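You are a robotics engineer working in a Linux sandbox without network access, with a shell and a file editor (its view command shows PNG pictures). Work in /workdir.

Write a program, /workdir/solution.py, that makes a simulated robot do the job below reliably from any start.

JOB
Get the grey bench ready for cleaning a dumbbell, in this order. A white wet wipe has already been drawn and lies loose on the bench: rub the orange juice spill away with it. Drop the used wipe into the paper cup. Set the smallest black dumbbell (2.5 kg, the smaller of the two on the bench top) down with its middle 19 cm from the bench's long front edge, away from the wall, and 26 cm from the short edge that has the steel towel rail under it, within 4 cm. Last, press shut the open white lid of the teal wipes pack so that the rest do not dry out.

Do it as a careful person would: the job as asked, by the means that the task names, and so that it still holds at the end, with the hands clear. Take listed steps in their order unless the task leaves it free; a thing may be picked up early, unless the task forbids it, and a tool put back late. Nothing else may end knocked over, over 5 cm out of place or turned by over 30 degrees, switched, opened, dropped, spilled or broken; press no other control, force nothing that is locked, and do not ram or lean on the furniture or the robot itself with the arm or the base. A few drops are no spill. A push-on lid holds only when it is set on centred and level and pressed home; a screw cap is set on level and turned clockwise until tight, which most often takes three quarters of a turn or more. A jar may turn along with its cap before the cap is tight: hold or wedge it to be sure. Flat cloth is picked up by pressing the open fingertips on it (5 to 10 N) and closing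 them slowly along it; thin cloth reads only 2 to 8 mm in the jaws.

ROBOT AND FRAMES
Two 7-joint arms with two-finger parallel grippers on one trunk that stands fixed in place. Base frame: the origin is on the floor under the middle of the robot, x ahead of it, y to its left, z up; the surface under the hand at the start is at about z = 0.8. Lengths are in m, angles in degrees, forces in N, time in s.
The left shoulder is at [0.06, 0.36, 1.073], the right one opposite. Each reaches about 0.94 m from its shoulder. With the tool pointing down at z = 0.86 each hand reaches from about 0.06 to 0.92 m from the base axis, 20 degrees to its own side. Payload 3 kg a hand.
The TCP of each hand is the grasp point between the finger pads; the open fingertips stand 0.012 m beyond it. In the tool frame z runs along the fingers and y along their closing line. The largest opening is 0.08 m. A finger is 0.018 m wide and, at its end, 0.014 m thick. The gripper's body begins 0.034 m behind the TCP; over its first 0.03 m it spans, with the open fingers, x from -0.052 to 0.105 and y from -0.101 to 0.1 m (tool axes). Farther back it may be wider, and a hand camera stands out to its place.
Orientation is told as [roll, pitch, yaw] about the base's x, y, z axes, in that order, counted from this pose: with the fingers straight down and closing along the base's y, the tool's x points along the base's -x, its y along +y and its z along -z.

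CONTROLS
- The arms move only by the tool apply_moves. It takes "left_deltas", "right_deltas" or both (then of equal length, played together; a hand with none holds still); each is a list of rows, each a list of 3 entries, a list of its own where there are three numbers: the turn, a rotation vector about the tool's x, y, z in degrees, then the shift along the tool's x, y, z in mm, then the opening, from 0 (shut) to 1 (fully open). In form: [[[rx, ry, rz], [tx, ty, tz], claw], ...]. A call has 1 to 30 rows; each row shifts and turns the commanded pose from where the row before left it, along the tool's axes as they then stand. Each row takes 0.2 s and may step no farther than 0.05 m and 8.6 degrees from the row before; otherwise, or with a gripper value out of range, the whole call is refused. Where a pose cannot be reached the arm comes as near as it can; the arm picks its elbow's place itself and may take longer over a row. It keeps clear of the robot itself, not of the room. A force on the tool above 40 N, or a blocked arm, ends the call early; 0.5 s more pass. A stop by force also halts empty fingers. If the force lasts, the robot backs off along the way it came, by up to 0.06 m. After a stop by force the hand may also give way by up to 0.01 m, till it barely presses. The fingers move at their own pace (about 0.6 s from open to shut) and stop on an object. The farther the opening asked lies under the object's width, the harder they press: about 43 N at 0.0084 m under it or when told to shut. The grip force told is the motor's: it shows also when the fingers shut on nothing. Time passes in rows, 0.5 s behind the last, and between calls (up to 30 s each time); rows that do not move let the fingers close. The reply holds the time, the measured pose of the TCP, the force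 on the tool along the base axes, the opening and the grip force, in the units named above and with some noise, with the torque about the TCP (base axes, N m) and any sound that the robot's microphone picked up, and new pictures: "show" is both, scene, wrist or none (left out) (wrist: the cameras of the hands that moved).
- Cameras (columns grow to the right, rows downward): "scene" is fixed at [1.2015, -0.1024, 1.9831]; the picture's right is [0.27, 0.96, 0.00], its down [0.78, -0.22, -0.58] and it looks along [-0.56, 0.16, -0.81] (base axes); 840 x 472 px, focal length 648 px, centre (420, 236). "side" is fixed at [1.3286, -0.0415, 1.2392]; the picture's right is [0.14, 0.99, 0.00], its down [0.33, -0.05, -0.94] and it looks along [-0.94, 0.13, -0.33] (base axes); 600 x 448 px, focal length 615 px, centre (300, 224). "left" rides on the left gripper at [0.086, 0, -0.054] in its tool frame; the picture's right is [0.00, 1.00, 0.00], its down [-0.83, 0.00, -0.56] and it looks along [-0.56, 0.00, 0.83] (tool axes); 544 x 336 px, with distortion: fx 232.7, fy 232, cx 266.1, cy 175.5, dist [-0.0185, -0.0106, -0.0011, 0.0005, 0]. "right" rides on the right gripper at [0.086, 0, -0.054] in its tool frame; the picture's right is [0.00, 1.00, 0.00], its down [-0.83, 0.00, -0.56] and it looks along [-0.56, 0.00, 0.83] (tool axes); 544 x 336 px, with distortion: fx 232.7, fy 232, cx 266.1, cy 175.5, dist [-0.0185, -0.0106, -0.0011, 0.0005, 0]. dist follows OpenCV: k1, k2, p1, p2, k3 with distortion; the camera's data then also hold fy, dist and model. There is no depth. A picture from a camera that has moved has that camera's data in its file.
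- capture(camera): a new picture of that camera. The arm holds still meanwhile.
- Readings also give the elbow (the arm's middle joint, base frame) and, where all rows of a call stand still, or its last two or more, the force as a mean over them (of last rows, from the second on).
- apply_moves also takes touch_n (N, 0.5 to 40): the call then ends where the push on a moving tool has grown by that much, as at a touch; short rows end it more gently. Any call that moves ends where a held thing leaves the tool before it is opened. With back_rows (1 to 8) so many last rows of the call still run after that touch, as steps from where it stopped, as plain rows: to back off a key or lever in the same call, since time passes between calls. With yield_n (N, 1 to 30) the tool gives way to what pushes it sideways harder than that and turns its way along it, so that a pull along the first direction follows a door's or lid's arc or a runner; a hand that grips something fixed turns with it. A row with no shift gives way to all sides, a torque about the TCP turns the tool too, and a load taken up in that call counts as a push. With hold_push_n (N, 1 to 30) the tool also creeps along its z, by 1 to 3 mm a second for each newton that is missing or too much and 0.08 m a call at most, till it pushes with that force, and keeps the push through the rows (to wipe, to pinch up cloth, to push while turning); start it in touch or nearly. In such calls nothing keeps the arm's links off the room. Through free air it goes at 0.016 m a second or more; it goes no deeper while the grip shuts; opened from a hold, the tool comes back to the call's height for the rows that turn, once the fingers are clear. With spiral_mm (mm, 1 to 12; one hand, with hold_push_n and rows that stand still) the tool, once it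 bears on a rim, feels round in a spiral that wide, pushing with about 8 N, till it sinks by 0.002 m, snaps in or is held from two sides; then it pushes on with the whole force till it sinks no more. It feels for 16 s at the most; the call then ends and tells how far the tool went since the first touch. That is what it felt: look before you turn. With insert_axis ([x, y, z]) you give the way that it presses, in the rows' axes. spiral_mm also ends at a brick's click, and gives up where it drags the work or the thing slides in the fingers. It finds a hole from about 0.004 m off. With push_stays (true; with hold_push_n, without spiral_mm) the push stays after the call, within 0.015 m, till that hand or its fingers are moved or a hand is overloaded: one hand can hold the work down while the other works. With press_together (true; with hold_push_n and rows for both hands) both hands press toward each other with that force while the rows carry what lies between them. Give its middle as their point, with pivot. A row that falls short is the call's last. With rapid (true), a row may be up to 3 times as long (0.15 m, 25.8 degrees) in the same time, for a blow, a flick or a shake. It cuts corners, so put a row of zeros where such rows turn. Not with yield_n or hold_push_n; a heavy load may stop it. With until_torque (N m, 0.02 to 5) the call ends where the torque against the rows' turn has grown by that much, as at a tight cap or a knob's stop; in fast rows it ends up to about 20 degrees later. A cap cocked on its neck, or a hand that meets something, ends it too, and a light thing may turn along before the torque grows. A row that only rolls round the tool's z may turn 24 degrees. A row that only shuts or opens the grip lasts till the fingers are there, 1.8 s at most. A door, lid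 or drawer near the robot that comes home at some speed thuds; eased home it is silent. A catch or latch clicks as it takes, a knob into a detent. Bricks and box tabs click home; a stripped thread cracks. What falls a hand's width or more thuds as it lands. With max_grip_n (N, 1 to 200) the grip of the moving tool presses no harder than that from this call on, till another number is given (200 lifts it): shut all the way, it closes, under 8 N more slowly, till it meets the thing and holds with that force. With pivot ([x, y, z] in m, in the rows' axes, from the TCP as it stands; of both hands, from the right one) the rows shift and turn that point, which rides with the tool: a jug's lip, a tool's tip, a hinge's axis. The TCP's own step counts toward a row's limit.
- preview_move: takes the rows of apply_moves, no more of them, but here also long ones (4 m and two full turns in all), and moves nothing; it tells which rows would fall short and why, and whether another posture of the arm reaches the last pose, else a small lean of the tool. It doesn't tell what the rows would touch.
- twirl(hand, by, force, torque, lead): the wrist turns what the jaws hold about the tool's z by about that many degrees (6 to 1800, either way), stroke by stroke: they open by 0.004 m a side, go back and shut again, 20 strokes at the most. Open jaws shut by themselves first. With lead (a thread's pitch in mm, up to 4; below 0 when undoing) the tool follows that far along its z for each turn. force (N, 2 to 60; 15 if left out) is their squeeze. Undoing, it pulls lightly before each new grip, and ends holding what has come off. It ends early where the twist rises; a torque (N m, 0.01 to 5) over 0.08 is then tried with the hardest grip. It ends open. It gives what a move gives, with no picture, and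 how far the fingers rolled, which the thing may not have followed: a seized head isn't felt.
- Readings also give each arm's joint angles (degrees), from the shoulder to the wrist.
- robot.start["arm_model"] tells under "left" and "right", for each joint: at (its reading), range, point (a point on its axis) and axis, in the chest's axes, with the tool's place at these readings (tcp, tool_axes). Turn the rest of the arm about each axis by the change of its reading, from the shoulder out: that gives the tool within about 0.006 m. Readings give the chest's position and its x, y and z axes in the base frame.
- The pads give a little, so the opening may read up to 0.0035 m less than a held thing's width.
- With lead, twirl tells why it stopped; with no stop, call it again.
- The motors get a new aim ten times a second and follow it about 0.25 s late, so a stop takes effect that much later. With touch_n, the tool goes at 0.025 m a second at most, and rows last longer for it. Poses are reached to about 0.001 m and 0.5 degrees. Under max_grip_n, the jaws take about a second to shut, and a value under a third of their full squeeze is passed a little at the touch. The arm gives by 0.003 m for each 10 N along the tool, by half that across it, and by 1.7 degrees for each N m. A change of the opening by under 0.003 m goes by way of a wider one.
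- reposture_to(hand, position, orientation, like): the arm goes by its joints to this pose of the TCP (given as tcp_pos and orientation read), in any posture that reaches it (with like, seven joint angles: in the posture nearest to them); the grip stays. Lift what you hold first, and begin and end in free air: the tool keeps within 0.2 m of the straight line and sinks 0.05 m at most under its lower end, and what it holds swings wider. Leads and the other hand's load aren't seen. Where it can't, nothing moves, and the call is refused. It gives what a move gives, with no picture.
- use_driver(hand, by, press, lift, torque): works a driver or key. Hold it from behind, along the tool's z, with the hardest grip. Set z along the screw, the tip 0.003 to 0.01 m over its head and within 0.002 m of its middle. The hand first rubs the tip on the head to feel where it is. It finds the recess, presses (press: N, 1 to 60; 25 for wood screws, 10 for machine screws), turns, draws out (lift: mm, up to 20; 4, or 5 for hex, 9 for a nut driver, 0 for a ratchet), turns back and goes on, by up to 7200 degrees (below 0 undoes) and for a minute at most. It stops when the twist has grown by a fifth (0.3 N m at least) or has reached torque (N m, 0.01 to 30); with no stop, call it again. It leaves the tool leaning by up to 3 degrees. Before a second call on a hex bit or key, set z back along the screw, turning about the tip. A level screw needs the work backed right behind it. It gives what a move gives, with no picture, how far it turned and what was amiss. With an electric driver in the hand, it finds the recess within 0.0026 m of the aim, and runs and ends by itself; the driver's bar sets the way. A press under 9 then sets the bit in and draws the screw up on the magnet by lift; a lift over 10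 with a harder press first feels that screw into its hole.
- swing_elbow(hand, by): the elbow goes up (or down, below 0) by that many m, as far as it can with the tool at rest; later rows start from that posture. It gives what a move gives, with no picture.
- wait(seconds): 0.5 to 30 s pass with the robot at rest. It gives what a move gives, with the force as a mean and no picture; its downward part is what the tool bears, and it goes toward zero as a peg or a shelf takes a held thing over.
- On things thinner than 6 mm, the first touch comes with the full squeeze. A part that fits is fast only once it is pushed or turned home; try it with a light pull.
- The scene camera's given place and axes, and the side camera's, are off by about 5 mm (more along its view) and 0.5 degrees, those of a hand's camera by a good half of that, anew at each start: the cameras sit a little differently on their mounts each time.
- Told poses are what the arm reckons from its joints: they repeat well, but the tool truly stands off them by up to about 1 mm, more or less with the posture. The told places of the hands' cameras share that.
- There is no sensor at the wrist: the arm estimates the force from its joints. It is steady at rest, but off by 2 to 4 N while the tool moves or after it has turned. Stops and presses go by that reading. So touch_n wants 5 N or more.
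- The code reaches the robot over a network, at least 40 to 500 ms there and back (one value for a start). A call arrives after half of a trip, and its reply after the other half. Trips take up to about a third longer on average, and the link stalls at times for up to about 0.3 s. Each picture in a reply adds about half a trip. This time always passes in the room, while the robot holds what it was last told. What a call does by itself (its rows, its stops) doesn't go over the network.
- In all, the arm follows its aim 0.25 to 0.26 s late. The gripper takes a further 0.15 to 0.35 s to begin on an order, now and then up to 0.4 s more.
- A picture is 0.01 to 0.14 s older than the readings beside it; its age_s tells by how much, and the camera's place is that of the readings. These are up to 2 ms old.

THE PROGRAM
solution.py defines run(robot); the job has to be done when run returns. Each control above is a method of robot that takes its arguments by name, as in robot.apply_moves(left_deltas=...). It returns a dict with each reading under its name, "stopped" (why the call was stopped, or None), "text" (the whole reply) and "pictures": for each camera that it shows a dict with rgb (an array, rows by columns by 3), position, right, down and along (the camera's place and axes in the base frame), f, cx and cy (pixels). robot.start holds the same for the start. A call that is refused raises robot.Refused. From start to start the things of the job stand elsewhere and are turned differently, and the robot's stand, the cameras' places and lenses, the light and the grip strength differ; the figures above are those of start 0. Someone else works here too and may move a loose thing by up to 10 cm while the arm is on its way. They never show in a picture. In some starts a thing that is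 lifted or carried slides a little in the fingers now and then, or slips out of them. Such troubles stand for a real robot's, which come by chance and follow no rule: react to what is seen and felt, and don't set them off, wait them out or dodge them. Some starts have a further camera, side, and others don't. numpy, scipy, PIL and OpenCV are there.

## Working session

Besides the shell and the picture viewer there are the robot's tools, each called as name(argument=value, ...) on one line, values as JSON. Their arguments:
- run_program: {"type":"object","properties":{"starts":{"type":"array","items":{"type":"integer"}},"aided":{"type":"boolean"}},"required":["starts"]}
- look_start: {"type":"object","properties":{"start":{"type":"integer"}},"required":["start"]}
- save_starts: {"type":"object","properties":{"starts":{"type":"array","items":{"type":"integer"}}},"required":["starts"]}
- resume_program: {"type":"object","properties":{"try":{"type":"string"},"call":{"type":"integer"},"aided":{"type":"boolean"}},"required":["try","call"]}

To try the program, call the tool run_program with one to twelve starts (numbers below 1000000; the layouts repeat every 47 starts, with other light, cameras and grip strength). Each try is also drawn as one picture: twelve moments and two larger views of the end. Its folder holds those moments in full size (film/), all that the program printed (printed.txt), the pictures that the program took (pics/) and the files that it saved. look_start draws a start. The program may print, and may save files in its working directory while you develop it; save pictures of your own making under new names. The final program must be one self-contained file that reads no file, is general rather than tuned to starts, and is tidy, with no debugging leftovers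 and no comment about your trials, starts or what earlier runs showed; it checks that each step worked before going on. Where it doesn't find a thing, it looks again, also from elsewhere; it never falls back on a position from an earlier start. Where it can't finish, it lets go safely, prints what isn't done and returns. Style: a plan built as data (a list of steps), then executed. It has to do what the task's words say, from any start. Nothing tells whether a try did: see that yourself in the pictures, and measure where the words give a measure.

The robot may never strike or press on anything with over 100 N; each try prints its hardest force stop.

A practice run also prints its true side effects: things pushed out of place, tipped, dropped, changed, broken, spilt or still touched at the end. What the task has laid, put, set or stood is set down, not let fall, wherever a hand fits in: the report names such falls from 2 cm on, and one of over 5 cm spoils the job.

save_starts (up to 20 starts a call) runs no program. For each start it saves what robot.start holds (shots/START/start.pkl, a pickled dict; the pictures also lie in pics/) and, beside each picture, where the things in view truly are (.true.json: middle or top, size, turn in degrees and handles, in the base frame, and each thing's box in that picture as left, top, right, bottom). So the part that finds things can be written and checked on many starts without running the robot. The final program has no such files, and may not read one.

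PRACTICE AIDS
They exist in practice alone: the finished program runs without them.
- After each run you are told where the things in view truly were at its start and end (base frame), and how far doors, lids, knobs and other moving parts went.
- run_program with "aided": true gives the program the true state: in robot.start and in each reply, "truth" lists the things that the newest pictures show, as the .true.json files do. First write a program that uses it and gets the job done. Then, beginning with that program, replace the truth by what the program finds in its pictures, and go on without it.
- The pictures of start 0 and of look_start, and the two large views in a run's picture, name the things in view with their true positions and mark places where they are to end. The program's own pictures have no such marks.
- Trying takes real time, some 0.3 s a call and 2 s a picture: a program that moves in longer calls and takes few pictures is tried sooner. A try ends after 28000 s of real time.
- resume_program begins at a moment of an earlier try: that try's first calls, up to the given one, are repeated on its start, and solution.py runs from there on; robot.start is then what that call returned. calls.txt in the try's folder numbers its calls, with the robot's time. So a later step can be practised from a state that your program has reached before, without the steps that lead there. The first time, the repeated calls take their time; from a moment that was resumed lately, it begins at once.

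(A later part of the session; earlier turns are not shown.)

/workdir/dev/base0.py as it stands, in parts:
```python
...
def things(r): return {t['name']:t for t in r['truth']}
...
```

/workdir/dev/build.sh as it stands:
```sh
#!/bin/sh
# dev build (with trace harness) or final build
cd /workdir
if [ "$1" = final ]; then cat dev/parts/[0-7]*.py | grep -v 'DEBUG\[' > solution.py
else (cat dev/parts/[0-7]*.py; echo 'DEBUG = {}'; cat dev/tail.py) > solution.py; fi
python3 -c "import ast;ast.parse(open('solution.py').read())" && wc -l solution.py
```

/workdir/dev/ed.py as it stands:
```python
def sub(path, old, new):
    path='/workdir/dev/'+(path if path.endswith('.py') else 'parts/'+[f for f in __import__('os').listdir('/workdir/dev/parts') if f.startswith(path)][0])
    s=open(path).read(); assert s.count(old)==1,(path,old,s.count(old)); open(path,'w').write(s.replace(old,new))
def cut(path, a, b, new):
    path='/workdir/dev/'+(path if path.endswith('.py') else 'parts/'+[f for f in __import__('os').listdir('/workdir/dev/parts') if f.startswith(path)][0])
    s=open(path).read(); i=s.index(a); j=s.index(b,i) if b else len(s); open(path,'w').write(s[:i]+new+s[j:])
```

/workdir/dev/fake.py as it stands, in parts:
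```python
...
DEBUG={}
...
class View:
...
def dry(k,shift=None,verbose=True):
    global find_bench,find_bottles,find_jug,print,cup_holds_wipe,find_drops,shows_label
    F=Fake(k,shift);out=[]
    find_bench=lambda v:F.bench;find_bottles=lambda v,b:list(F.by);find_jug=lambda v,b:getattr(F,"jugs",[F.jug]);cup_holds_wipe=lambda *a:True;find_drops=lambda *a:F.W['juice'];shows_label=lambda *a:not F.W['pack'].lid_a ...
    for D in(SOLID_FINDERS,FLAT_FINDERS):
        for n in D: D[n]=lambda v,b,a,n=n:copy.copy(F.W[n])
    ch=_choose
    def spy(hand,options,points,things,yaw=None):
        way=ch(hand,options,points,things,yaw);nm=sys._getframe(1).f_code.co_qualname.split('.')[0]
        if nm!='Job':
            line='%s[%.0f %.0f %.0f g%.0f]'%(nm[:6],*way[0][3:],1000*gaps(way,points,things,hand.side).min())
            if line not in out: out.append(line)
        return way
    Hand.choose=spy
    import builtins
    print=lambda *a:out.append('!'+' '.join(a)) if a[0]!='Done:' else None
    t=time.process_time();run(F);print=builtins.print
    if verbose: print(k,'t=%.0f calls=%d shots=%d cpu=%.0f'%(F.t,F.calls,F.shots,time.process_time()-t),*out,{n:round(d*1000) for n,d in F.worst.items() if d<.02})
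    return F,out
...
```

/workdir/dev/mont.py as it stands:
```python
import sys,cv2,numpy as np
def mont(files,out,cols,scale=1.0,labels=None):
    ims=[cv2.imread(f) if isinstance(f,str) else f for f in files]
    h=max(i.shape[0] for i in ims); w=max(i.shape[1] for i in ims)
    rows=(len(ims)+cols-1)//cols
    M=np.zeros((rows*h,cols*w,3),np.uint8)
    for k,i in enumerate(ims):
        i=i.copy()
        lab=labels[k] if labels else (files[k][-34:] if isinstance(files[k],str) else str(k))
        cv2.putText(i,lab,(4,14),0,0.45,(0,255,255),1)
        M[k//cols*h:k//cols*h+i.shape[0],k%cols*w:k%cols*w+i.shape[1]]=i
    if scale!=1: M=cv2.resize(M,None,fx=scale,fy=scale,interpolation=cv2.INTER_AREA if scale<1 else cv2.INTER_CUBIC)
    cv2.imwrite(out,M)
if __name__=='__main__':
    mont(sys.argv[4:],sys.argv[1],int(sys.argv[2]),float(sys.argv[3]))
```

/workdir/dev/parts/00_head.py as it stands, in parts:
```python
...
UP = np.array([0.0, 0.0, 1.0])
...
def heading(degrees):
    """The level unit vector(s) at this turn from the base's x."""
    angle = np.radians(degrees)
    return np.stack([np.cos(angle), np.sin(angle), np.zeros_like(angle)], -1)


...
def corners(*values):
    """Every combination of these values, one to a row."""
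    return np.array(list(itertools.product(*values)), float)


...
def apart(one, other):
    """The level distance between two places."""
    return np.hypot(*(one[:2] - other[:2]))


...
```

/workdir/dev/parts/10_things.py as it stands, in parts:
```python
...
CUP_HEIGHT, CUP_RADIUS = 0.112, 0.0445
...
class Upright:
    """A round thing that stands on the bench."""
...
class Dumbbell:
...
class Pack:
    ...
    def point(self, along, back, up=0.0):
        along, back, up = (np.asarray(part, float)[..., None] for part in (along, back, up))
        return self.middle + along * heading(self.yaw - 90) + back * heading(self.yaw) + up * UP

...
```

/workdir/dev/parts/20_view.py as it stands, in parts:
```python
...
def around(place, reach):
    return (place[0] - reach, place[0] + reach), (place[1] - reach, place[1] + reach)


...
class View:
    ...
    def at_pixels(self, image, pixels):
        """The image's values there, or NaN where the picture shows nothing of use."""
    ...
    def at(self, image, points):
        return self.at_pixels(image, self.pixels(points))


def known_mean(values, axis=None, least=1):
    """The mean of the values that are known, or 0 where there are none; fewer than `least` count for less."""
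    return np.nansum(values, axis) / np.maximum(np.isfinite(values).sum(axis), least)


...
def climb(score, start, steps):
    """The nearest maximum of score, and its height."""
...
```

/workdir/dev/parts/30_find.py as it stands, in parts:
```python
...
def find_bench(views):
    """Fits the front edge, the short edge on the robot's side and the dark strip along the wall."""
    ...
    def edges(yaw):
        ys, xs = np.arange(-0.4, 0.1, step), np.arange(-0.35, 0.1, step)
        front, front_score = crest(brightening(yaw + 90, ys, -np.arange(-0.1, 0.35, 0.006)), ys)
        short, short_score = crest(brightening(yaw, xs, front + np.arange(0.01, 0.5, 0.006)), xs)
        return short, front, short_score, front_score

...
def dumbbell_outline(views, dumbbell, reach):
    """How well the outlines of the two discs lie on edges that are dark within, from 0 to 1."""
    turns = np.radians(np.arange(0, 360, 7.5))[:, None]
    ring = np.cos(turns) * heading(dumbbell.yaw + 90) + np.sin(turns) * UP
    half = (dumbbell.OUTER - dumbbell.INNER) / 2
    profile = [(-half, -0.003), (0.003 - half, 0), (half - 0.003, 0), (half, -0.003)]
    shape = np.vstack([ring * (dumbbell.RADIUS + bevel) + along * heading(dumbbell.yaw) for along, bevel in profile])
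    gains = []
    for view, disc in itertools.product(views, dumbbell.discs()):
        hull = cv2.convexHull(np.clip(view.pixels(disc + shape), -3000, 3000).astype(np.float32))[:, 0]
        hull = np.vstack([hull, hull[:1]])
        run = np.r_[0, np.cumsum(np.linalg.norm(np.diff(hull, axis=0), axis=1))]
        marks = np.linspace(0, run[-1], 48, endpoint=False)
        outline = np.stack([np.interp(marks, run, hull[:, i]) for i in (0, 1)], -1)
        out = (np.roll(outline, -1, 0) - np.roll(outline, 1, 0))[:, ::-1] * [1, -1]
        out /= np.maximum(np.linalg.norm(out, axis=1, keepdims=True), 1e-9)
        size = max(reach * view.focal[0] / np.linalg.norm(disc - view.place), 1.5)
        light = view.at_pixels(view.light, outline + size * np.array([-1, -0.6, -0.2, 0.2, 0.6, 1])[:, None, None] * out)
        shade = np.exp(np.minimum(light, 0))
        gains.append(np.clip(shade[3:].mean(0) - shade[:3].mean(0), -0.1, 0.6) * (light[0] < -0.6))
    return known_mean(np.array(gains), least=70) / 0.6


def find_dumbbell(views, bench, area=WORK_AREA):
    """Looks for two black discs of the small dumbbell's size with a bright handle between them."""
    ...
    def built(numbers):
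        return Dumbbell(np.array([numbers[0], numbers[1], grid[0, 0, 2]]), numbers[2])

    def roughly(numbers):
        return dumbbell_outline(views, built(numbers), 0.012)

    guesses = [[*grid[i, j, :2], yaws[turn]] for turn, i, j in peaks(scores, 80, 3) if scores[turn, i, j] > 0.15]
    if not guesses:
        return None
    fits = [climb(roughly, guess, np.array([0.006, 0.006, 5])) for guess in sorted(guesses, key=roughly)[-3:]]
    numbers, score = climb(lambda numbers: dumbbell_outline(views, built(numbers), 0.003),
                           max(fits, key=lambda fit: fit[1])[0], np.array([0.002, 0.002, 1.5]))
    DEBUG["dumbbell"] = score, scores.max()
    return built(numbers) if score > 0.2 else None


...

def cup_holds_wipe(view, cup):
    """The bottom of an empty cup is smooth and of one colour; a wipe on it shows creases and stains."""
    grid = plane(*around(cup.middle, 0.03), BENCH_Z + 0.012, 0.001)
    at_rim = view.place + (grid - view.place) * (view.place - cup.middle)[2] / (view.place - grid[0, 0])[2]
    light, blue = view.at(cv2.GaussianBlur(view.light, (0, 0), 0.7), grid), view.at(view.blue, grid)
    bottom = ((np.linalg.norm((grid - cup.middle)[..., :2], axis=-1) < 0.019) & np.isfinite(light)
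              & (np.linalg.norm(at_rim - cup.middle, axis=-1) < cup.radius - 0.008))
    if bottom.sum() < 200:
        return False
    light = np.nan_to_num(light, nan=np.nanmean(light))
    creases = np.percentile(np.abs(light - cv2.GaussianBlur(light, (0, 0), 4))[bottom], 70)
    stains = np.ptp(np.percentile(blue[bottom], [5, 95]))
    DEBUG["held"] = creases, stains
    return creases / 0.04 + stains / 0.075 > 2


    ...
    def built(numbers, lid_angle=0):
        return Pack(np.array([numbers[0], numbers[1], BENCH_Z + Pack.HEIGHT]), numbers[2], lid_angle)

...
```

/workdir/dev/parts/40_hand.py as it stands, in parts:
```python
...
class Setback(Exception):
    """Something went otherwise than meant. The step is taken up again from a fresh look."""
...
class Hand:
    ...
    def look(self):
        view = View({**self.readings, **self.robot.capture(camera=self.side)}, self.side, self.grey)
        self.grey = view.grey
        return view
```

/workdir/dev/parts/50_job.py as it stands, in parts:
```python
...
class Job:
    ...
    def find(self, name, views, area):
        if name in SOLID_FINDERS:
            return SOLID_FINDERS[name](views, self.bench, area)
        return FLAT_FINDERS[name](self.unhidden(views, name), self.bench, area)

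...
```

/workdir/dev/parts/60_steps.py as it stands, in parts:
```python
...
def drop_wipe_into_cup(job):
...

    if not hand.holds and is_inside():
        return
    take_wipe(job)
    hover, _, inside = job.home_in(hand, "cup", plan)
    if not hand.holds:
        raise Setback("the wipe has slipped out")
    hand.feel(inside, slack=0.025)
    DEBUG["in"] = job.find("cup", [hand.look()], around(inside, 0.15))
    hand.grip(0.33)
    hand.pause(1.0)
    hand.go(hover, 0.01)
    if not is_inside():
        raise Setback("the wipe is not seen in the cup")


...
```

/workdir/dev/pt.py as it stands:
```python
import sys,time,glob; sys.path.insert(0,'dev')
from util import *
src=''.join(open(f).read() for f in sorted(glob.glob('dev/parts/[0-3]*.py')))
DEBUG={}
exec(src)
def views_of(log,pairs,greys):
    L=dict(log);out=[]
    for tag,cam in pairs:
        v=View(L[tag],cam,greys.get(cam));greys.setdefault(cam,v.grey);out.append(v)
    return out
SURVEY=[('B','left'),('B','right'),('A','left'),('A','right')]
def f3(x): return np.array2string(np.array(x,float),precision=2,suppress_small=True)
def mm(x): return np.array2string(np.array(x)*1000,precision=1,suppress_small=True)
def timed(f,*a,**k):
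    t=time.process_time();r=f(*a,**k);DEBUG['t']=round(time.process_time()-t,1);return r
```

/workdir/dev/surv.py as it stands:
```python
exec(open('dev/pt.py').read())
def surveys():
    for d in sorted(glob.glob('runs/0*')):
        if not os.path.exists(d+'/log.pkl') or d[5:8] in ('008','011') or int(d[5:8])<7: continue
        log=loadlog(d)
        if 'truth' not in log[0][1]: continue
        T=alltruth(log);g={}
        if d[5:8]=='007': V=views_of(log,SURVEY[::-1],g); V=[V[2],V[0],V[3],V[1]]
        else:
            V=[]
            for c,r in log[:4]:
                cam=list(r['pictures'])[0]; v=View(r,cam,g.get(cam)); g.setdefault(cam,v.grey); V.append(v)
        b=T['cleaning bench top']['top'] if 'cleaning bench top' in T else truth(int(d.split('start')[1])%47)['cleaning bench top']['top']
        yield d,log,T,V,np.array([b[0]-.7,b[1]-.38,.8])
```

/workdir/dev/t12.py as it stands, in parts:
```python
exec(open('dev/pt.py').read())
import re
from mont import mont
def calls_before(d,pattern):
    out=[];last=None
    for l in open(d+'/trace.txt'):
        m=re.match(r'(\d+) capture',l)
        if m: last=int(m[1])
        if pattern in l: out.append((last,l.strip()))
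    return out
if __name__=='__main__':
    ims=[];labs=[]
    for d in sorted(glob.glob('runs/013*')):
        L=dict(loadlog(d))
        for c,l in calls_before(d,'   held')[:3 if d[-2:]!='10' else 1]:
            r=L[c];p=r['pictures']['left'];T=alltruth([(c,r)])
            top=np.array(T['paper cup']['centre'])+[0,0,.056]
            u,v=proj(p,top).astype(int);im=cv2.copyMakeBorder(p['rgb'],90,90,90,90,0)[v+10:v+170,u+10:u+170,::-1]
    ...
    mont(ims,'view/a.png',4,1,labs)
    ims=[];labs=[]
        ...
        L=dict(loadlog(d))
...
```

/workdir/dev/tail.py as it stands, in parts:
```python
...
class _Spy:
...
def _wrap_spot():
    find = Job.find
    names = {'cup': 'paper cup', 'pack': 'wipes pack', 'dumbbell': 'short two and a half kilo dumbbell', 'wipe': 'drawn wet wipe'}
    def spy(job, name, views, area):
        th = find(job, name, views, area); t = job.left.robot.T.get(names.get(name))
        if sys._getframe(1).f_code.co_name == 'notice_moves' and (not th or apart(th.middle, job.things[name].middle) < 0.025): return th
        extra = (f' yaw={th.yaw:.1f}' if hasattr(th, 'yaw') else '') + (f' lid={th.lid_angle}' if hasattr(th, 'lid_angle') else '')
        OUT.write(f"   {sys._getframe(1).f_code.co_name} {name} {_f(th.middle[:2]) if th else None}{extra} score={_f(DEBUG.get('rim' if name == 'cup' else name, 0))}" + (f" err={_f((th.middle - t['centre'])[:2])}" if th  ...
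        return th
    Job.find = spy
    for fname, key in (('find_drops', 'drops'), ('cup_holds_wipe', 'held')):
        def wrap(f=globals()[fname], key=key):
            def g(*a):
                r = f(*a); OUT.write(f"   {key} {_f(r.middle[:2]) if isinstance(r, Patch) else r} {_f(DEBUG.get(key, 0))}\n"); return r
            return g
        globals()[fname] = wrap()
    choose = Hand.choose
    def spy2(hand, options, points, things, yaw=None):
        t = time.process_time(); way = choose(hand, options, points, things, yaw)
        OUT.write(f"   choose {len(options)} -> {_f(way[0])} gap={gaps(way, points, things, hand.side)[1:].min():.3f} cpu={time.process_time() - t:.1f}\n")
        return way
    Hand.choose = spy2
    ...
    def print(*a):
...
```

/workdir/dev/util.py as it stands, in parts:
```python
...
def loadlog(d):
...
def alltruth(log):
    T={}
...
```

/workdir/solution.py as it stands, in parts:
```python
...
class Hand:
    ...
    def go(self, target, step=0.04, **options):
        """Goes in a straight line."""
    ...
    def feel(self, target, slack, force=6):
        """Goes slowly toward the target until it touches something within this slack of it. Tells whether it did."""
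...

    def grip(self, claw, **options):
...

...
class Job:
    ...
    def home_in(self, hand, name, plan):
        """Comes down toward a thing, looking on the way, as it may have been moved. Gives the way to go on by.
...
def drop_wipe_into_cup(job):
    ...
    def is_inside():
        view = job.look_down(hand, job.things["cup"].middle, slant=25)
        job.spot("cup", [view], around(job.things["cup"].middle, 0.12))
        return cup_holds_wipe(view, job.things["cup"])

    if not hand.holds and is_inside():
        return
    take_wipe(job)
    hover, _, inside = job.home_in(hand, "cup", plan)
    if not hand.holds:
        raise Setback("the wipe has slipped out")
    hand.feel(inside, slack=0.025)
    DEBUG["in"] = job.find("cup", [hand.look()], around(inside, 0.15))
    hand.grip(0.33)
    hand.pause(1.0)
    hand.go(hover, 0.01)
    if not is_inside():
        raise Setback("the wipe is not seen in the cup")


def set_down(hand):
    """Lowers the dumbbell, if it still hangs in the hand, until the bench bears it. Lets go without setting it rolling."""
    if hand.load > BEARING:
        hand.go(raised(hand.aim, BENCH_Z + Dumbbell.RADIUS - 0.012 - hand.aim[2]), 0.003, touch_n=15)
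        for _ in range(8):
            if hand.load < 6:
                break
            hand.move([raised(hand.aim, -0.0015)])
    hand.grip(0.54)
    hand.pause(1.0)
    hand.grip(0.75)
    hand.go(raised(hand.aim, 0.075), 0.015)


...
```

```bash
cd /workdir && cat > /tmp/v.py <<'EOF'
exec(open('dev/t12.py').read().split("if __name__")[0])
ims=[];labs=[]
for d in sorted(glob.glob('runs/014*')):
    L=dict(loadlog(d))
    for c,l in calls_before(d,'drop_wipe_into_cup cup')[:1]:
        ims.append(L[c]['pictures']['left']['rgb'][:,:,::-1].copy());labs.append(d[9:]+l[22:60])
d='runs/014_start102';L=dict(loadlog(d));c=calls_before(d,'no longer where')[0][0]
ims.append(L[c]['pictures']['right']['rgb'][:,:,::-1].copy());labs.append('102 dumbbell')
mont(ims[:9],'view/b.png',3,.8,labs)
EOF
python3 /tmp/v.py
```

```text
(no output)
```

View /workdir/view/b.png

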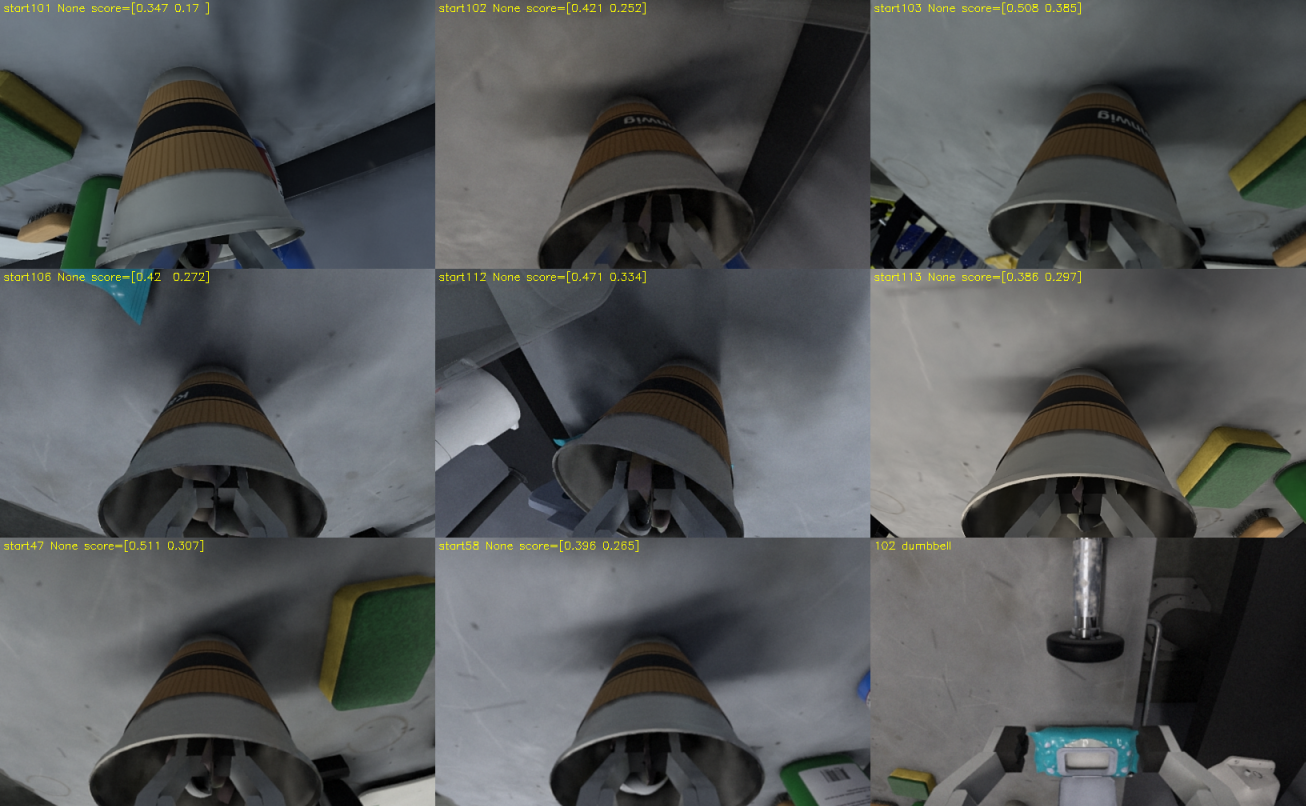

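```bash
cd /workdir && cat > dev/t15.py <<'EOF'
exec(open('dev/t12.py').read().split("if __name__")[0])
def sleeve(v,top):
    toward=np.degrees(np.arctan2(*(v.place-top)[1::-1]))
    turns=toward+np.linspace(-45,45,10)
    return [known_mean(v.at(v.orange,top-(CUP_HEIGHT-h)*UP+(.031+.0125*h/.112)*heading(turns))) for h in np.arange(.01,.11,.01)]
for d in sorted(glob.glob('runs/014*')):
    log=loadlog(d);L=dict(log);g=View(log[2][1],'left').grey
    c=calls_before(d,'drop_wipe_into_cup cup')[0][0];v=View(L[c],'left',g);top=np.array(alltruth(log)['paper cup']['centre'])+[0,0,.056]
    print(d[9:],f3(sleeve(v,top)),[round(float(np.mean(np.array(sleeve(v,top+.045*heading(a)))[[2,6,7]])),2) for a in range(0,360,45)])
S=[]
for d in sorted(glob.glob('runs/01[0234]*')):
    for l in open(d+'/trace.txt'):
        m=re.match(r'   (spot|home_in|notice_moves) dumbbell \[.*score=\[([^]]*)\] err=\[([^]]*)\]',l)
        if m: S.append((float(m[2].split()[0]),m[1],int(1000*np.linalg.norm(np.array(m[3].split(),float))),d[5:]))
print(sorted(S)[:14]);print([s for s in S if s[2]>12])
EOF
python3 dev/t15.py
```

```text
start101 [0.82 1.   0.9  0.   0.   0.94 1.   1.   0.   0.  ] [0.26, 0.33, 0.29, 0.26, 0.3, 0.05, 0.18, 0.35]
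start102 [0.06 0.97 0.96 0.35 0.   0.41 1.   1.   0.   0.  ] [0.0, 0.21, 0.17, 0.19, 0.0, 0.1, 0.2, 0.17]
start103 [0.   0.29 0.84 0.78 0.07 0.08 0.85 0.9  0.27 0.  ] [0.33, 0.24, 0.19, 0.11, 0.0, 0.17, 0.19, 0.26]
start106 [0.   0.13 0.68 0.6  0.   0.04 0.68 0.89 0.18 0.  ] [0.16, 0.17, 0.03, 0.0, 0.15, 0.17, 0.17, 0.0]
start112 [0.07 0.46 0.7  0.18 0.   0.15 0.92 0.95 0.   0.  ] [0.17, 0.0, 0.0, 0.14, 0.15, 0.21, 0.2, 0.14]
start113 [0.02 0.3  0.8  0.69 0.04 0.13 0.66 0.9  0.52 0.  ] [0.01, 0.19, 0.18, 0.09, 0.0, 0.1, 0.23, 0.23]
start47 [0.07 0.53 0.86 0.53 0.   0.2  0.9  0.92 0.02 0.  ] [0.13, 0.18, 0.16, 0.0, 0.0, 0.2, 0.18, 0.09]
start58 [0.   0.46 0.9  0.53 0.   0.14 0.94 0.97 0.   0.  ] [0.0, 0.13, 0.14, 0.06, 0.0, 0.17, 0.13, 0.17]
[(0.225, 'home_in', 30, '014_start106'), (0.252, 'spot', 4, '012_start17'), (0.258, 'spot', 1, '012_start57'), (0.259, 'spot', 8, '014_start101'), (0.26, 'spot', 4, '013_start16'), (0.262, 'spot', 4, '013_start16'), (0.262, 'spot', 7, '012_start48'), (0.273, 'spot', 2, '010_start66'), (0.286, 'spot', 3, '014_start47'), (0.302, 'spot', 2, '012_start65'), (0.304, 'spot', 1, '012_start51'), (0.305, 'spot', 3, '010_start6'), (0.307, 'spot', 2, '010_start6'), (0.311, 'spot', 1, '012_start65')]
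[(0.317, 'spot', 17, '010_start59'), (0.387, 'spot', 23, '010_start6'), (0.318, 'notice_moves', 154, '014_start102'), (0.318, 'spot', 154, '014_start102'), (0.225, 'home_in', 30, '014_start106')]
```

```bash
cd /workdir && cat > dev/t16.py <<'EOF'
exec(open('dev/t12.py').read().split("if __name__")[0])
class One(Dumbbell):
    def discs(s): return [Dumbbell.discs(s)[s.k]]*2
def per(V,D):
    out=[]
    for k in(0,1):
        o=One(D.middle,D.yaw);o.k=k;out.append(dumbbell_outline(V,o,.003))
    return out
R=[]
for d in sorted(glob.glob('runs/01[234]*')):
    log=loadlog(d);L=dict(log);g={};order=[c for c,_ in log]
    for c,r in log[:4]:
        cam=list(r['pictures'])[0];g.setdefault(cam,View(r,cam).grey)
    for c,l in calls_before(d,' dumbbell ['):
        m=re.match(r'(spot|home_in|notice_moves) dumbbell \[([^]]*)\] yaw=(\S+) score=\[([^]]*)\] err=\[([^]]*)\]',l)
        if not m: continue
        r=L[c];cam=list(r['pictures'])[0];cs=[c] if cam=='right' or m[1]=='notice_moves' else order[order.index(c)-3:order.index(c)+1]
        V=[View(L[k],list(L[k]['pictures'])[0],g[list(L[k]['pictures'])[0]]) for k in cs]
        D=Dumbbell(np.r_[np.array(m[2].split(),float),.854],float(m[3]))
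        p=per(V,D);R.append((round(min(p),2),round(max(p),2),m[1],len(V),int(1000*np.linalg.norm(np.array(m[5].split(),float))),d[5:]))
for r in sorted(R)[:16]: print(*r)
print(len(R),[r for r in R if r[4]>12])
EOF
python3 dev/t16.py; grep -B6 -A12 'home_in dumbbell.*0.225' runs/014_start106/trace.txt | sed 's/ey=.*J=\[[^]]*\]//' | cut -c1-170
```

```text
0.01 0.62 notice_moves 1 154 014_start102
0.01 0.62 spot 1 154 014_start102
0.02 0.29 home_in 1 30 014_start106
0.1 0.58 home_in 1 4 012_start48
0.1 0.58 spot 1 6 012_start48
0.11 0.5 spot 1 1 012_start65
0.11 0.69 spot 1 5 013_start15
0.11 0.73 home_in 1 4 014_start47
0.11 0.84 home_in 1 1 012_start51
0.12 0.58 spot 1 6 012_start48
0.13 0.43 spot 1 3 014_start47
0.13 0.89 home_in 1 2 013_start16
0.14 0.58 spot 1 4 012_start48
0.15 0.64 spot 1 1 013_start12
0.15 0.88 home_in 1 2 013_start4
0.16 0.51 spot 1 3 014_start58
160 [(np.float64(0.01), np.float64(0.62), 'notice_moves', 1, 154, '014_start102'), (np.float64(0.01), np.float64(0.62), 'spot', 1, 154, '014_start102'), (np.float64(0.02), np.float64(0.29), 'home_in', 1, 30, '014_start106')]
62 t=91.9 right n=11 c=0.75  [ 0.406  0.013  1.046 69.826  3.17   9.489] F=[0.0, 1.1, 2.7] w=0.0602   ''
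63 capture right
   spot dumbbell [ 0.398 -0.023] yaw=67.9 score=[0.591 0.988] err=[ 0.001 -0.004]
   choose 156 -> [ 0.398 -0.023  0.929 67.905  3.385  8.339] gap=0.033 cpu=0.0
65 t=94.3 right n=4 c=0.75  [ 0.399 -0.022  0.929 67.492  3.575  8.369] F=[-0.9, -0.3, 1.3] w=0.0602   ''
66 capture right
   home_in dumbbell [ 0.424 -0.033] yaw=64.4 score=[0.225 0.995] err=[ 0.027 -0.014]
   choose 255 -> [ 0.41   0.009  1.046 70.     3.42   9.397] gap=0.130 cpu=0.0
68 t=96.6 right n=4 c=0.75  [ 0.411  0.01   1.046 69.417  3.295  9.338] F=[-0.8, -0.3, 2.0] w=0.0602   ''
69 capture right
   spot dumbbell [ 0.398 -0.023] yaw=68.2 score=[0.579 0.984] err=[ 0.001 -0.004]
   choose 156 -> [ 0.398 -0.023  0.929 68.194  3.343  8.356] gap=0.033 cpu=0.0
71 t=98.8 right n=4 c=0.75  [ 0.398 -0.022  0.929 68.192  3.473  8.412] F=[0.3, 0.9, 2.3] w=0.0602   ''
72 capture right
   home_in dumbbell [ 0.398 -0.023] yaw=68.3 score=[0.533 1.   ] err=[ 0.001 -0.004]
73 t=103.0 right n=15 c=0.75 {'touch_n': 8} [ 0.399 -0.022  0.855 68.192  3.473  8.412] F=[-0.8, -1.6, 0.3] w=0.0602   ''
74 t=104.8 right n=1 c=0.0  [ 0.399 -0.022  0.855 68.069  3.73   8.201] F=[-4.1, -0.1, 2.3] w=0.0339   ''
75 t=106.5 right n=4 c=0.0  [ 0.399 -0.021  0.869 67.892  3.517  8.394] F=[-1.4, 0.1, -22.1] w=0.0339   ''
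76 t=110.0 right n=10 c=0.0  [ 0.49  -0.007  0.869 67.908  3.218  8.191] F=[-1.7, -1.2, -24.4] w=0.0339   ''
```

```bash
cd /workdir && python3 - <<'EOF'
import sys; sys.path.insert(0,'dev')
from ed import *
sub('30','''"""How well the outlines of the two discs lie on edges that are dark within, from 0 to 1."""''','''"""For each of the two discs, how well its outline lies on edges that are dark within, from 0 to 1."""''')
sub('30','''        light = view.at_pixels(view.light, outline + size * np.array([-1, -0.6, -0.2, 0.2, 0.6, 1])[:, None, None] * out)
''','''        offsets = size * np.array([-1, -0.6, -0.2, 0.2, 0.6, 1])[:, None, None] * out
        light = view.at_pixels(view.light, outline + offsets)
''')
sub('30','''    return known_mean(np.array(gains), least=70) / 0.6''','''    return known_mean(np.reshape(gains, (len(views), 2, -1)), (0, 2), least=35) / 0.6''')
sub('30','''        return dumbbell_outline(views, built(numbers), 0.012)
''','''        return dumbbell_outline(views, built(numbers), 0.012).mean()
''')
sub('30','''    numbers, score = climb(lambda numbers: dumbbell_outline(views, built(numbers), 0.003),''','''    numbers, score = climb(lambda numbers: dumbbell_outline(views, built(numbers), 0.003).mean(),''')
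sub('30','''    return built(numbers) if score > 0.2 else None''','''    both_show = dumbbell_outline(views, built(numbers), 0.003).min() > 0.05
    return built(numbers) if score > 0.2 and both_show else None''')
sub('30','''def cup_holds_wipe(''','''def shows_sleeve(view, cup):
    """From beside its rim, the cup is known by the brown of its sleeve, above and below the black band."""
    toward = np.degrees(np.arctan2(*(view.place - cup.middle)[1::-1]))
    turns, heights = corners(toward + np.linspace(-45, 45, 10), [0.03, 0.07, 0.08]).T
    below_rim = (CUP_HEIGHT - heights)[:, None]
    points = cup.middle - below_rim * UP + (cup.radius - 0.001 - 0.11 * below_rim) * heading(turns)
    DEBUG["sleeve"] = known_mean(view.at(view.orange, points))
    return known_mean(view.at(view.orange, points)) > 0.42


def cup_holds_wipe(''')
sub('60','''    DEBUG["in"] = job.find("cup", [hand.look()], around(inside, 0.15))
''','''    if not shows_sleeve(hand.look(), job.things["cup"]):
        raise Setback("the fingers are not seen to be in the cup")
''')
sub('fake.py','cup_holds_wipe,find_drops,shows_label\n','cup_holds_wipe,find_drops,shows_label,shows_sleeve\n')
sub('fake.py','cup_holds_wipe=lambda *a:True;','cup_holds_wipe=shows_sleeve=lambda *a:True;')
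sub('tail.py',"('cup_holds_wipe', 'held'))","('cup_holds_wipe', 'held'), ('shows_sleeve', 'sleeve'))")
EOF
cat > dev/t15.py <<'EOF'
exec(open('dev/t12.py').read().split("if __name__")[0])
for d in sorted(glob.glob('runs/014*')):
    log=loadlog(d);L=dict(log);g=View(log[2][1],'left').grey
    c=calls_before(d,'drop_wipe_into_cup cup')[0][0];v=View(L[c],'left',g)
    l=[l for k,l in calls_before(d,'spot cup') if k<c][-1];top=np.r_[np.array(re.search(r'\[([^]]*)\]',l)[1].split(),float),.912]
    def s(p): shows_sleeve(v,Upright(p,CUP_RADIUS));return round(float(DEBUG['sleeve']),2)
    print(d[9:],s(top),min(s(top+.006*heading(a)) for a in range(0,360,45)),max(s(top+.055*heading(a)) for a in range(0,360,15)))
exec(open('dev/surv.py').read())
R=[]
for d,log,T,V,o in surveys():
    B=find_bench(V);D=find_dumbbell(V,B);c=np.array(T['short two and a half kilo dumbbell']['centre'])
    R.append((DEBUG['dumbbell'][0],dumbbell_outline(V,D,.003).min() if D else 0,1000*apart(D.middle,c) if D else 999))
R=np.array(R);print(len(R),f3(np.sort(R[:,0])[:5]),f3(np.sort(R[:,1])[:5]),f3(np.sort(R[:,2])[-5:]))
EOF
python3 dev/t15.py
```

```text
start101 0.75 0.24 0.77
start102 0.92 0.15 0.23
start103 0.83 0.25 0.47
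start106 0.94 0.17 0.18
start112 0.5 0.09 0.26
start113 0.77 0.09 0.29
start47 0.75 0.15 0.24
start58 0.81 0.2 0.15
43 [0.24 0.25 0.25 0.25 0.28] [0.14 0.16 0.22 0.22 0.22] [5.44 5.82 5.84 6.15 8.47]
```

```bash
cd /workdir && python3 - <<'EOF'
import sys; sys.path.insert(0,'dev')
from ed import *
cut('30','def shows_sleeve(','def cup_holds_wipe(','''def shows_sleeve(view, cup):
    """From beside its rim, the cup is known by its sleeve: brown, a black band, brown again, and white above."""
    toward = np.degrees(np.arctan2(*(view.place - cup.middle)[1::-1]))
    depths = np.array([0.082, 0.062, 0.037, 0.012])[:, None, None]
    stripes = cup.middle - depths * UP + (cup.radius - 0.11 * depths) * heading(toward + np.linspace(-45, 45, 10))
    shifts = corners(np.linspace(-0.01, 0.01, 9), np.linspace(-0.01, 0.01, 9), [0])
    brown = known_mean(view.at(view.orange, stripes + shifts[:, None, None]), -1)
    DEBUG["sleeve"] = np.max(brown @ [0.5, -0.5, 0.5, -0.5])
    return np.max(brown @ [0.5, -0.5, 0.5, -0.5]) > 0.55


''')
EOF
sed -i '/^exec(open(.dev.surv/,$d' dev/t15.py; python3 dev/t15.py
```

```text
start101 1.0 1.0 0.38
start102 0.99 0.95 0.31
start103 0.99 0.99 0.5
start106 0.82 0.86 0.31
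start112 0.8 0.78 0.41
start113 0.97 0.96 0.4
start47 0.91 0.92 0.35
start58 0.89 0.87 0.32
```

```bash
cd /workdir && python3 - <<'EOF'
import sys; sys.path.insert(0,'dev')
from ed import *
sub('30','''    return np.max(brown @ [0.5, -0.5, 0.5, -0.5]) > 0.55''','''    return np.max(brown @ [0.5, -0.5, 0.5, -0.5]) > 0.6''')
cut('60','''    hover, _, inside = job.home_in(hand, "cup", plan)''','''    hand.grip(0.33)''','''    for again in (False, True):
        hover, _, inside = job.home_in(hand, "cup", plan)
        if not hand.holds:
            raise Setback("the wipe has slipped out")
        hand.feel(inside, slack=0.025)
        if again or shows_sleeve(hand.look(), job.things["cup"]):
            break
        hand.go(hover, 0.01)
''')
sub('60','''    """Lowers the dumbbell, if it still hangs in the hand, until the bench bears it. Lets go without setting it rolling."""''','''    """Lowers the dumbbell, if it still hangs in the hand, until the bench bears it, and lets go gently."""''')
EOF
sh dev/build.sh final; awk 'length>120{print FILENAME":"FNR": "$0}' solution.py; python3 -m pyflakes solution.py 2>&1 | head; grep -n 'DEBUG' solution.py; python3 - <<'EOF'
import re,ast
s=open('/workdir/solution.py').read()
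names=set()
for n in ast.walk(ast.parse(s)):
    if isinstance(n,(ast.FunctionDef,ast.ClassDef)): names.add(n.name)
    if isinstance(n,ast.Name) and isinstance(n.ctx,ast.Store): names.add(n.id)
    if isinstance(n,ast.Attribute) and isinstance(n.ctx,ast.Store): names.add(n.attr)
    if isinstance(n,ast.arg): names.add(n.arg)
print([n for n in names if len(re.findall(r'\b'+n+r'\b',s))<2])
EOF
```

```text
1288 solution.py
solution.py:591:         edges += [(pack.point(end * 0.085 + 0.02 * spread, sign * pack.HALF_WIDTH, seam), sign * back) for end in (-1, 1)]
python3.13: No module named pyflakes
[]
```

```bash
cd /workdir && python3 - <<'EOF'
import sys; sys.path.insert(0,'dev')
from ed import *
sub('30','''        edges += [(pack.point(end * 0.085 + 0.02 * spread, sign * pack.HALF_WIDTH, seam), sign * back) for end in (-1, 1)]
''','''        for end in (-1, 1):
            edges.append((pack.point(end * 0.085 + 0.02 * spread, sign * pack.HALF_WIDTH, seam), sign * back))
''')
EOF
for s in 014_start112 013_start15; do grep -B6 -A16 'While trying to set' runs/$s/trace.txt | sed 's/ey=.*J=\[[^]]*\]//' | cut -c1-190; echo; done
```

```text
57 capture right
   home_in dumbbell [0.391 0.031] yaw=95.7 score=[0.628 0.963] err=[-0.    -0.001]
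58 t=96.4 right n=15 c=0.75 {'touch_n': 8} [ 0.391  0.029  0.854 95.7   -0.884  8.856] F=[-0.5, -1.4, 0.9] w=0.0605   ''
59 t=98.3 right n=1 c=0.0  [ 0.391  0.029  0.855 95.7   -0.874  8.756] F=[0.0, -0.8, 1.3] w=0.0339   ''
60 t=99.9 right n=4 c=0.0  [ 0.391  0.028  0.86  95.784 -0.73   9.173] F=[-1.3, -0.7, -25.3] w=0.0338   ''
61 t=103.0 right n=10 c=0.0  [ 0.49   0.045  0.885 95.357 -1.557  8.09 ] F=[-0.6, -0.4, -0.3] w=0.0   'stopped in row 10 (right hand): the force on the tool passed its limit at 40 N (the rea
>>> While trying to set the small dumbbell in its place: the right arm stopped in row 10 (right hand): the force on the tool passed its limit at 40 N (the readings are from after the stop); 
62 t=104.6 right n=1 c=0.54  [ 0.489  0.044  0.884 95.457 -1.571  8.088] F=[2.4, -1.1, 1.0] w=0.0435   ''
64 t=107.6 right n=1 c=0.75  [ 0.489  0.044  0.884 95.457 -1.571  8.088] F=[2.1, -0.9, 0.9] w=0.0604   ''
65 t=109.4 right n=5 c=0.75  [ 0.489  0.044  0.958 95.457 -1.571  8.088] F=[0.8, -1.7, 0.5] w=0.0604   ''
66 t=111.0 right n=4 c=0.75  [ 0.489  0.044  1.009 95.457 -1.571  8.088] F=[-0.1, -1.6, 0.2] w=0.0604   ''
67 t=113.6 right n=9 c=0.1  [ 0.618 -0.1    1.139 29.9   -0.087 -0.05 ] F=[-0.5, -1.4, -3.3] w=0.0085   ''
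68 capture right
69 t=116.0 right n=6 c=0.1  [ 0.449 -0.12   1.131 -0.026 27.7    0.264] F=[1.0, -0.6, -3.7] w=0.0085   ''
70 capture right
71 t=118.7 right n=7 c=0.1  [ 0.449 -0.38   1.149  0.2   -0.1   -0.   ] F=[0.1, -0.9, -3.4] w=0.0085   ''
72 t=120.2 left n=1 c=0.1  [ 0.6    0.301  1.17  -0.2    0.001  0.2  ] F=[-2.5, 1.1, 0.8] w=0.0076   ''
73 capture left
74 t=122.4 left n=4 c=0.1  [ 0.477  0.302  1.176 -0.037 23.8    0.267] F=[-2.9, -0.7, 1.5] w=0.0076   ''
75 capture left
   spot cup [0.503 0.421] score=[1.03  0.306] err=[-0.003  0.   ]
   spot pack [0.436 0.3  ] yaw=88.9 lid=125 score=[0.651 1.   ] err=[-0.004  0.001]
   spot dumbbell [0.484 0.04 ] yaw=95.1 score=[0.461 0.927] err=[-0.004 -0.001]

   home_in dumbbell [ 0.55  -0.185] yaw=31.6 score=[0.527 0.939] err=[-0.     0.005]
133 t=220.1 right n=15 c=0.75 {'touch_n': 8} [ 0.545 -0.188  0.854 32.2    7.616  4.796] F=[-0.3, 0.2, 0.3] w=0.0601   ''
134 t=221.5 right n=1 c=0.0  [ 0.546 -0.189  0.855 32.016  7.441  4.887] F=[2.7, -2.1, 1.8] w=0.0335   ''
135 t=223.5 right n=4 c=0.0  [ 0.544 -0.189  0.865 32.192  8.262  5.084] F=[-1.4, -2.0, -23.4] w=0.0333   ''
136 t=226.7 right n=8 c=0.0  [ 0.564 -0.117  0.869 32.2    7.7    4.849] F=[-0.5, -0.6, -23.7] w=0.0333   ''
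137 t=228.9 right n=8 c=0.0  [ 0.585 -0.062  0.884 31.827  6.333  4.398] F=[-1.8, -0.1, 1.5] w=0.0059   'stopped in row 8 (right hand): the force on the tool passed its limit at 40 N (the re
>>> While trying to set the small dumbbell in its place: the right arm stopped in row 8 (right hand): the force on the tool passed its limit at 40 N (the readings are from after the stop); t
138 t=230.6 right n=1 c=0.54  [ 0.584 -0.064  0.878 31.921  6.718  4.536] F=[0.2, -0.1, -0.1] w=0.043   ''
140 t=233.8 right n=1 c=0.75  [ 0.584 -0.064  0.878 31.921  6.718  4.536] F=[-0.9, -0.5, 0.4] w=0.0599   ''
141 t=235.6 right n=5 c=0.75  [ 0.583 -0.065  0.953 31.928  6.58   4.568] F=[-0.1, -1.3, 2.4] w=0.0599   ''
142 t=237.2 right n=4 c=0.75  [ 0.583 -0.065  1.003 31.921  6.633  4.483] F=[-0.2, 1.1, 1.0] w=0.0599   ''
143 t=239.3 right n=4 c=0.1  [ 0.62  -0.101  1.14  30.     0.1   -0.173] F=[-2.2, 1.5, 0.6] w=0.0083   ''
144 capture right
145 t=241.9 right n=6 c=0.1  [ 0.45  -0.121  1.133  0.051 27.8   -0.16 ] F=[-0.5, -1.0, 0.3] w=0.0083   ''
146 capture right
147 t=244.6 right n=7 c=0.1  [ 0.45  -0.381  1.151  0.1    0.    -0.1  ] F=[-2.5, 2.1, -0.6] w=0.0083   ''
148 t=246.0 left n=1 c=0.1  [ 0.601  0.299  1.17  -0.     0.1   -0.2  ] F=[0.7, 0.9, -0.4] w=0.0081   ''
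149 capture left
150 t=248.3 left n=4 c=0.1  [ 0.478  0.299  1.177 -0.021 23.9   -0.103] F=[2.8, 0.2, 0.7] w=0.0081   ''
151 capture left
   spot cup [0.826 0.15 ] score=[0.894 0.469] err=[ 0.001 -0.003]
   spot pack [0.439 0.119] yaw=89.9 lid=125 score=[0.564 0.952] err=[-0.001 -0.   ]
   spot dumbbell [ 0.575 -0.065] yaw=31.7 score=[0.381 0.949] err=[0.    0.004]
```

```bash
cd /workdir && python3 dev/fake.py $(seq 0 19) 2>&1 | grep -c '!'; sh dev/build.sh final; awk 'length>120' solution.py | wc -l; grep -c DEBUG solution.py; python3 -c "import solution; print(len(solution.PLAN))"; rm -rf __pycache__; cp solution.py dev/final_v1.py
```

```text
0
1289 solution.py
0
0
7
```

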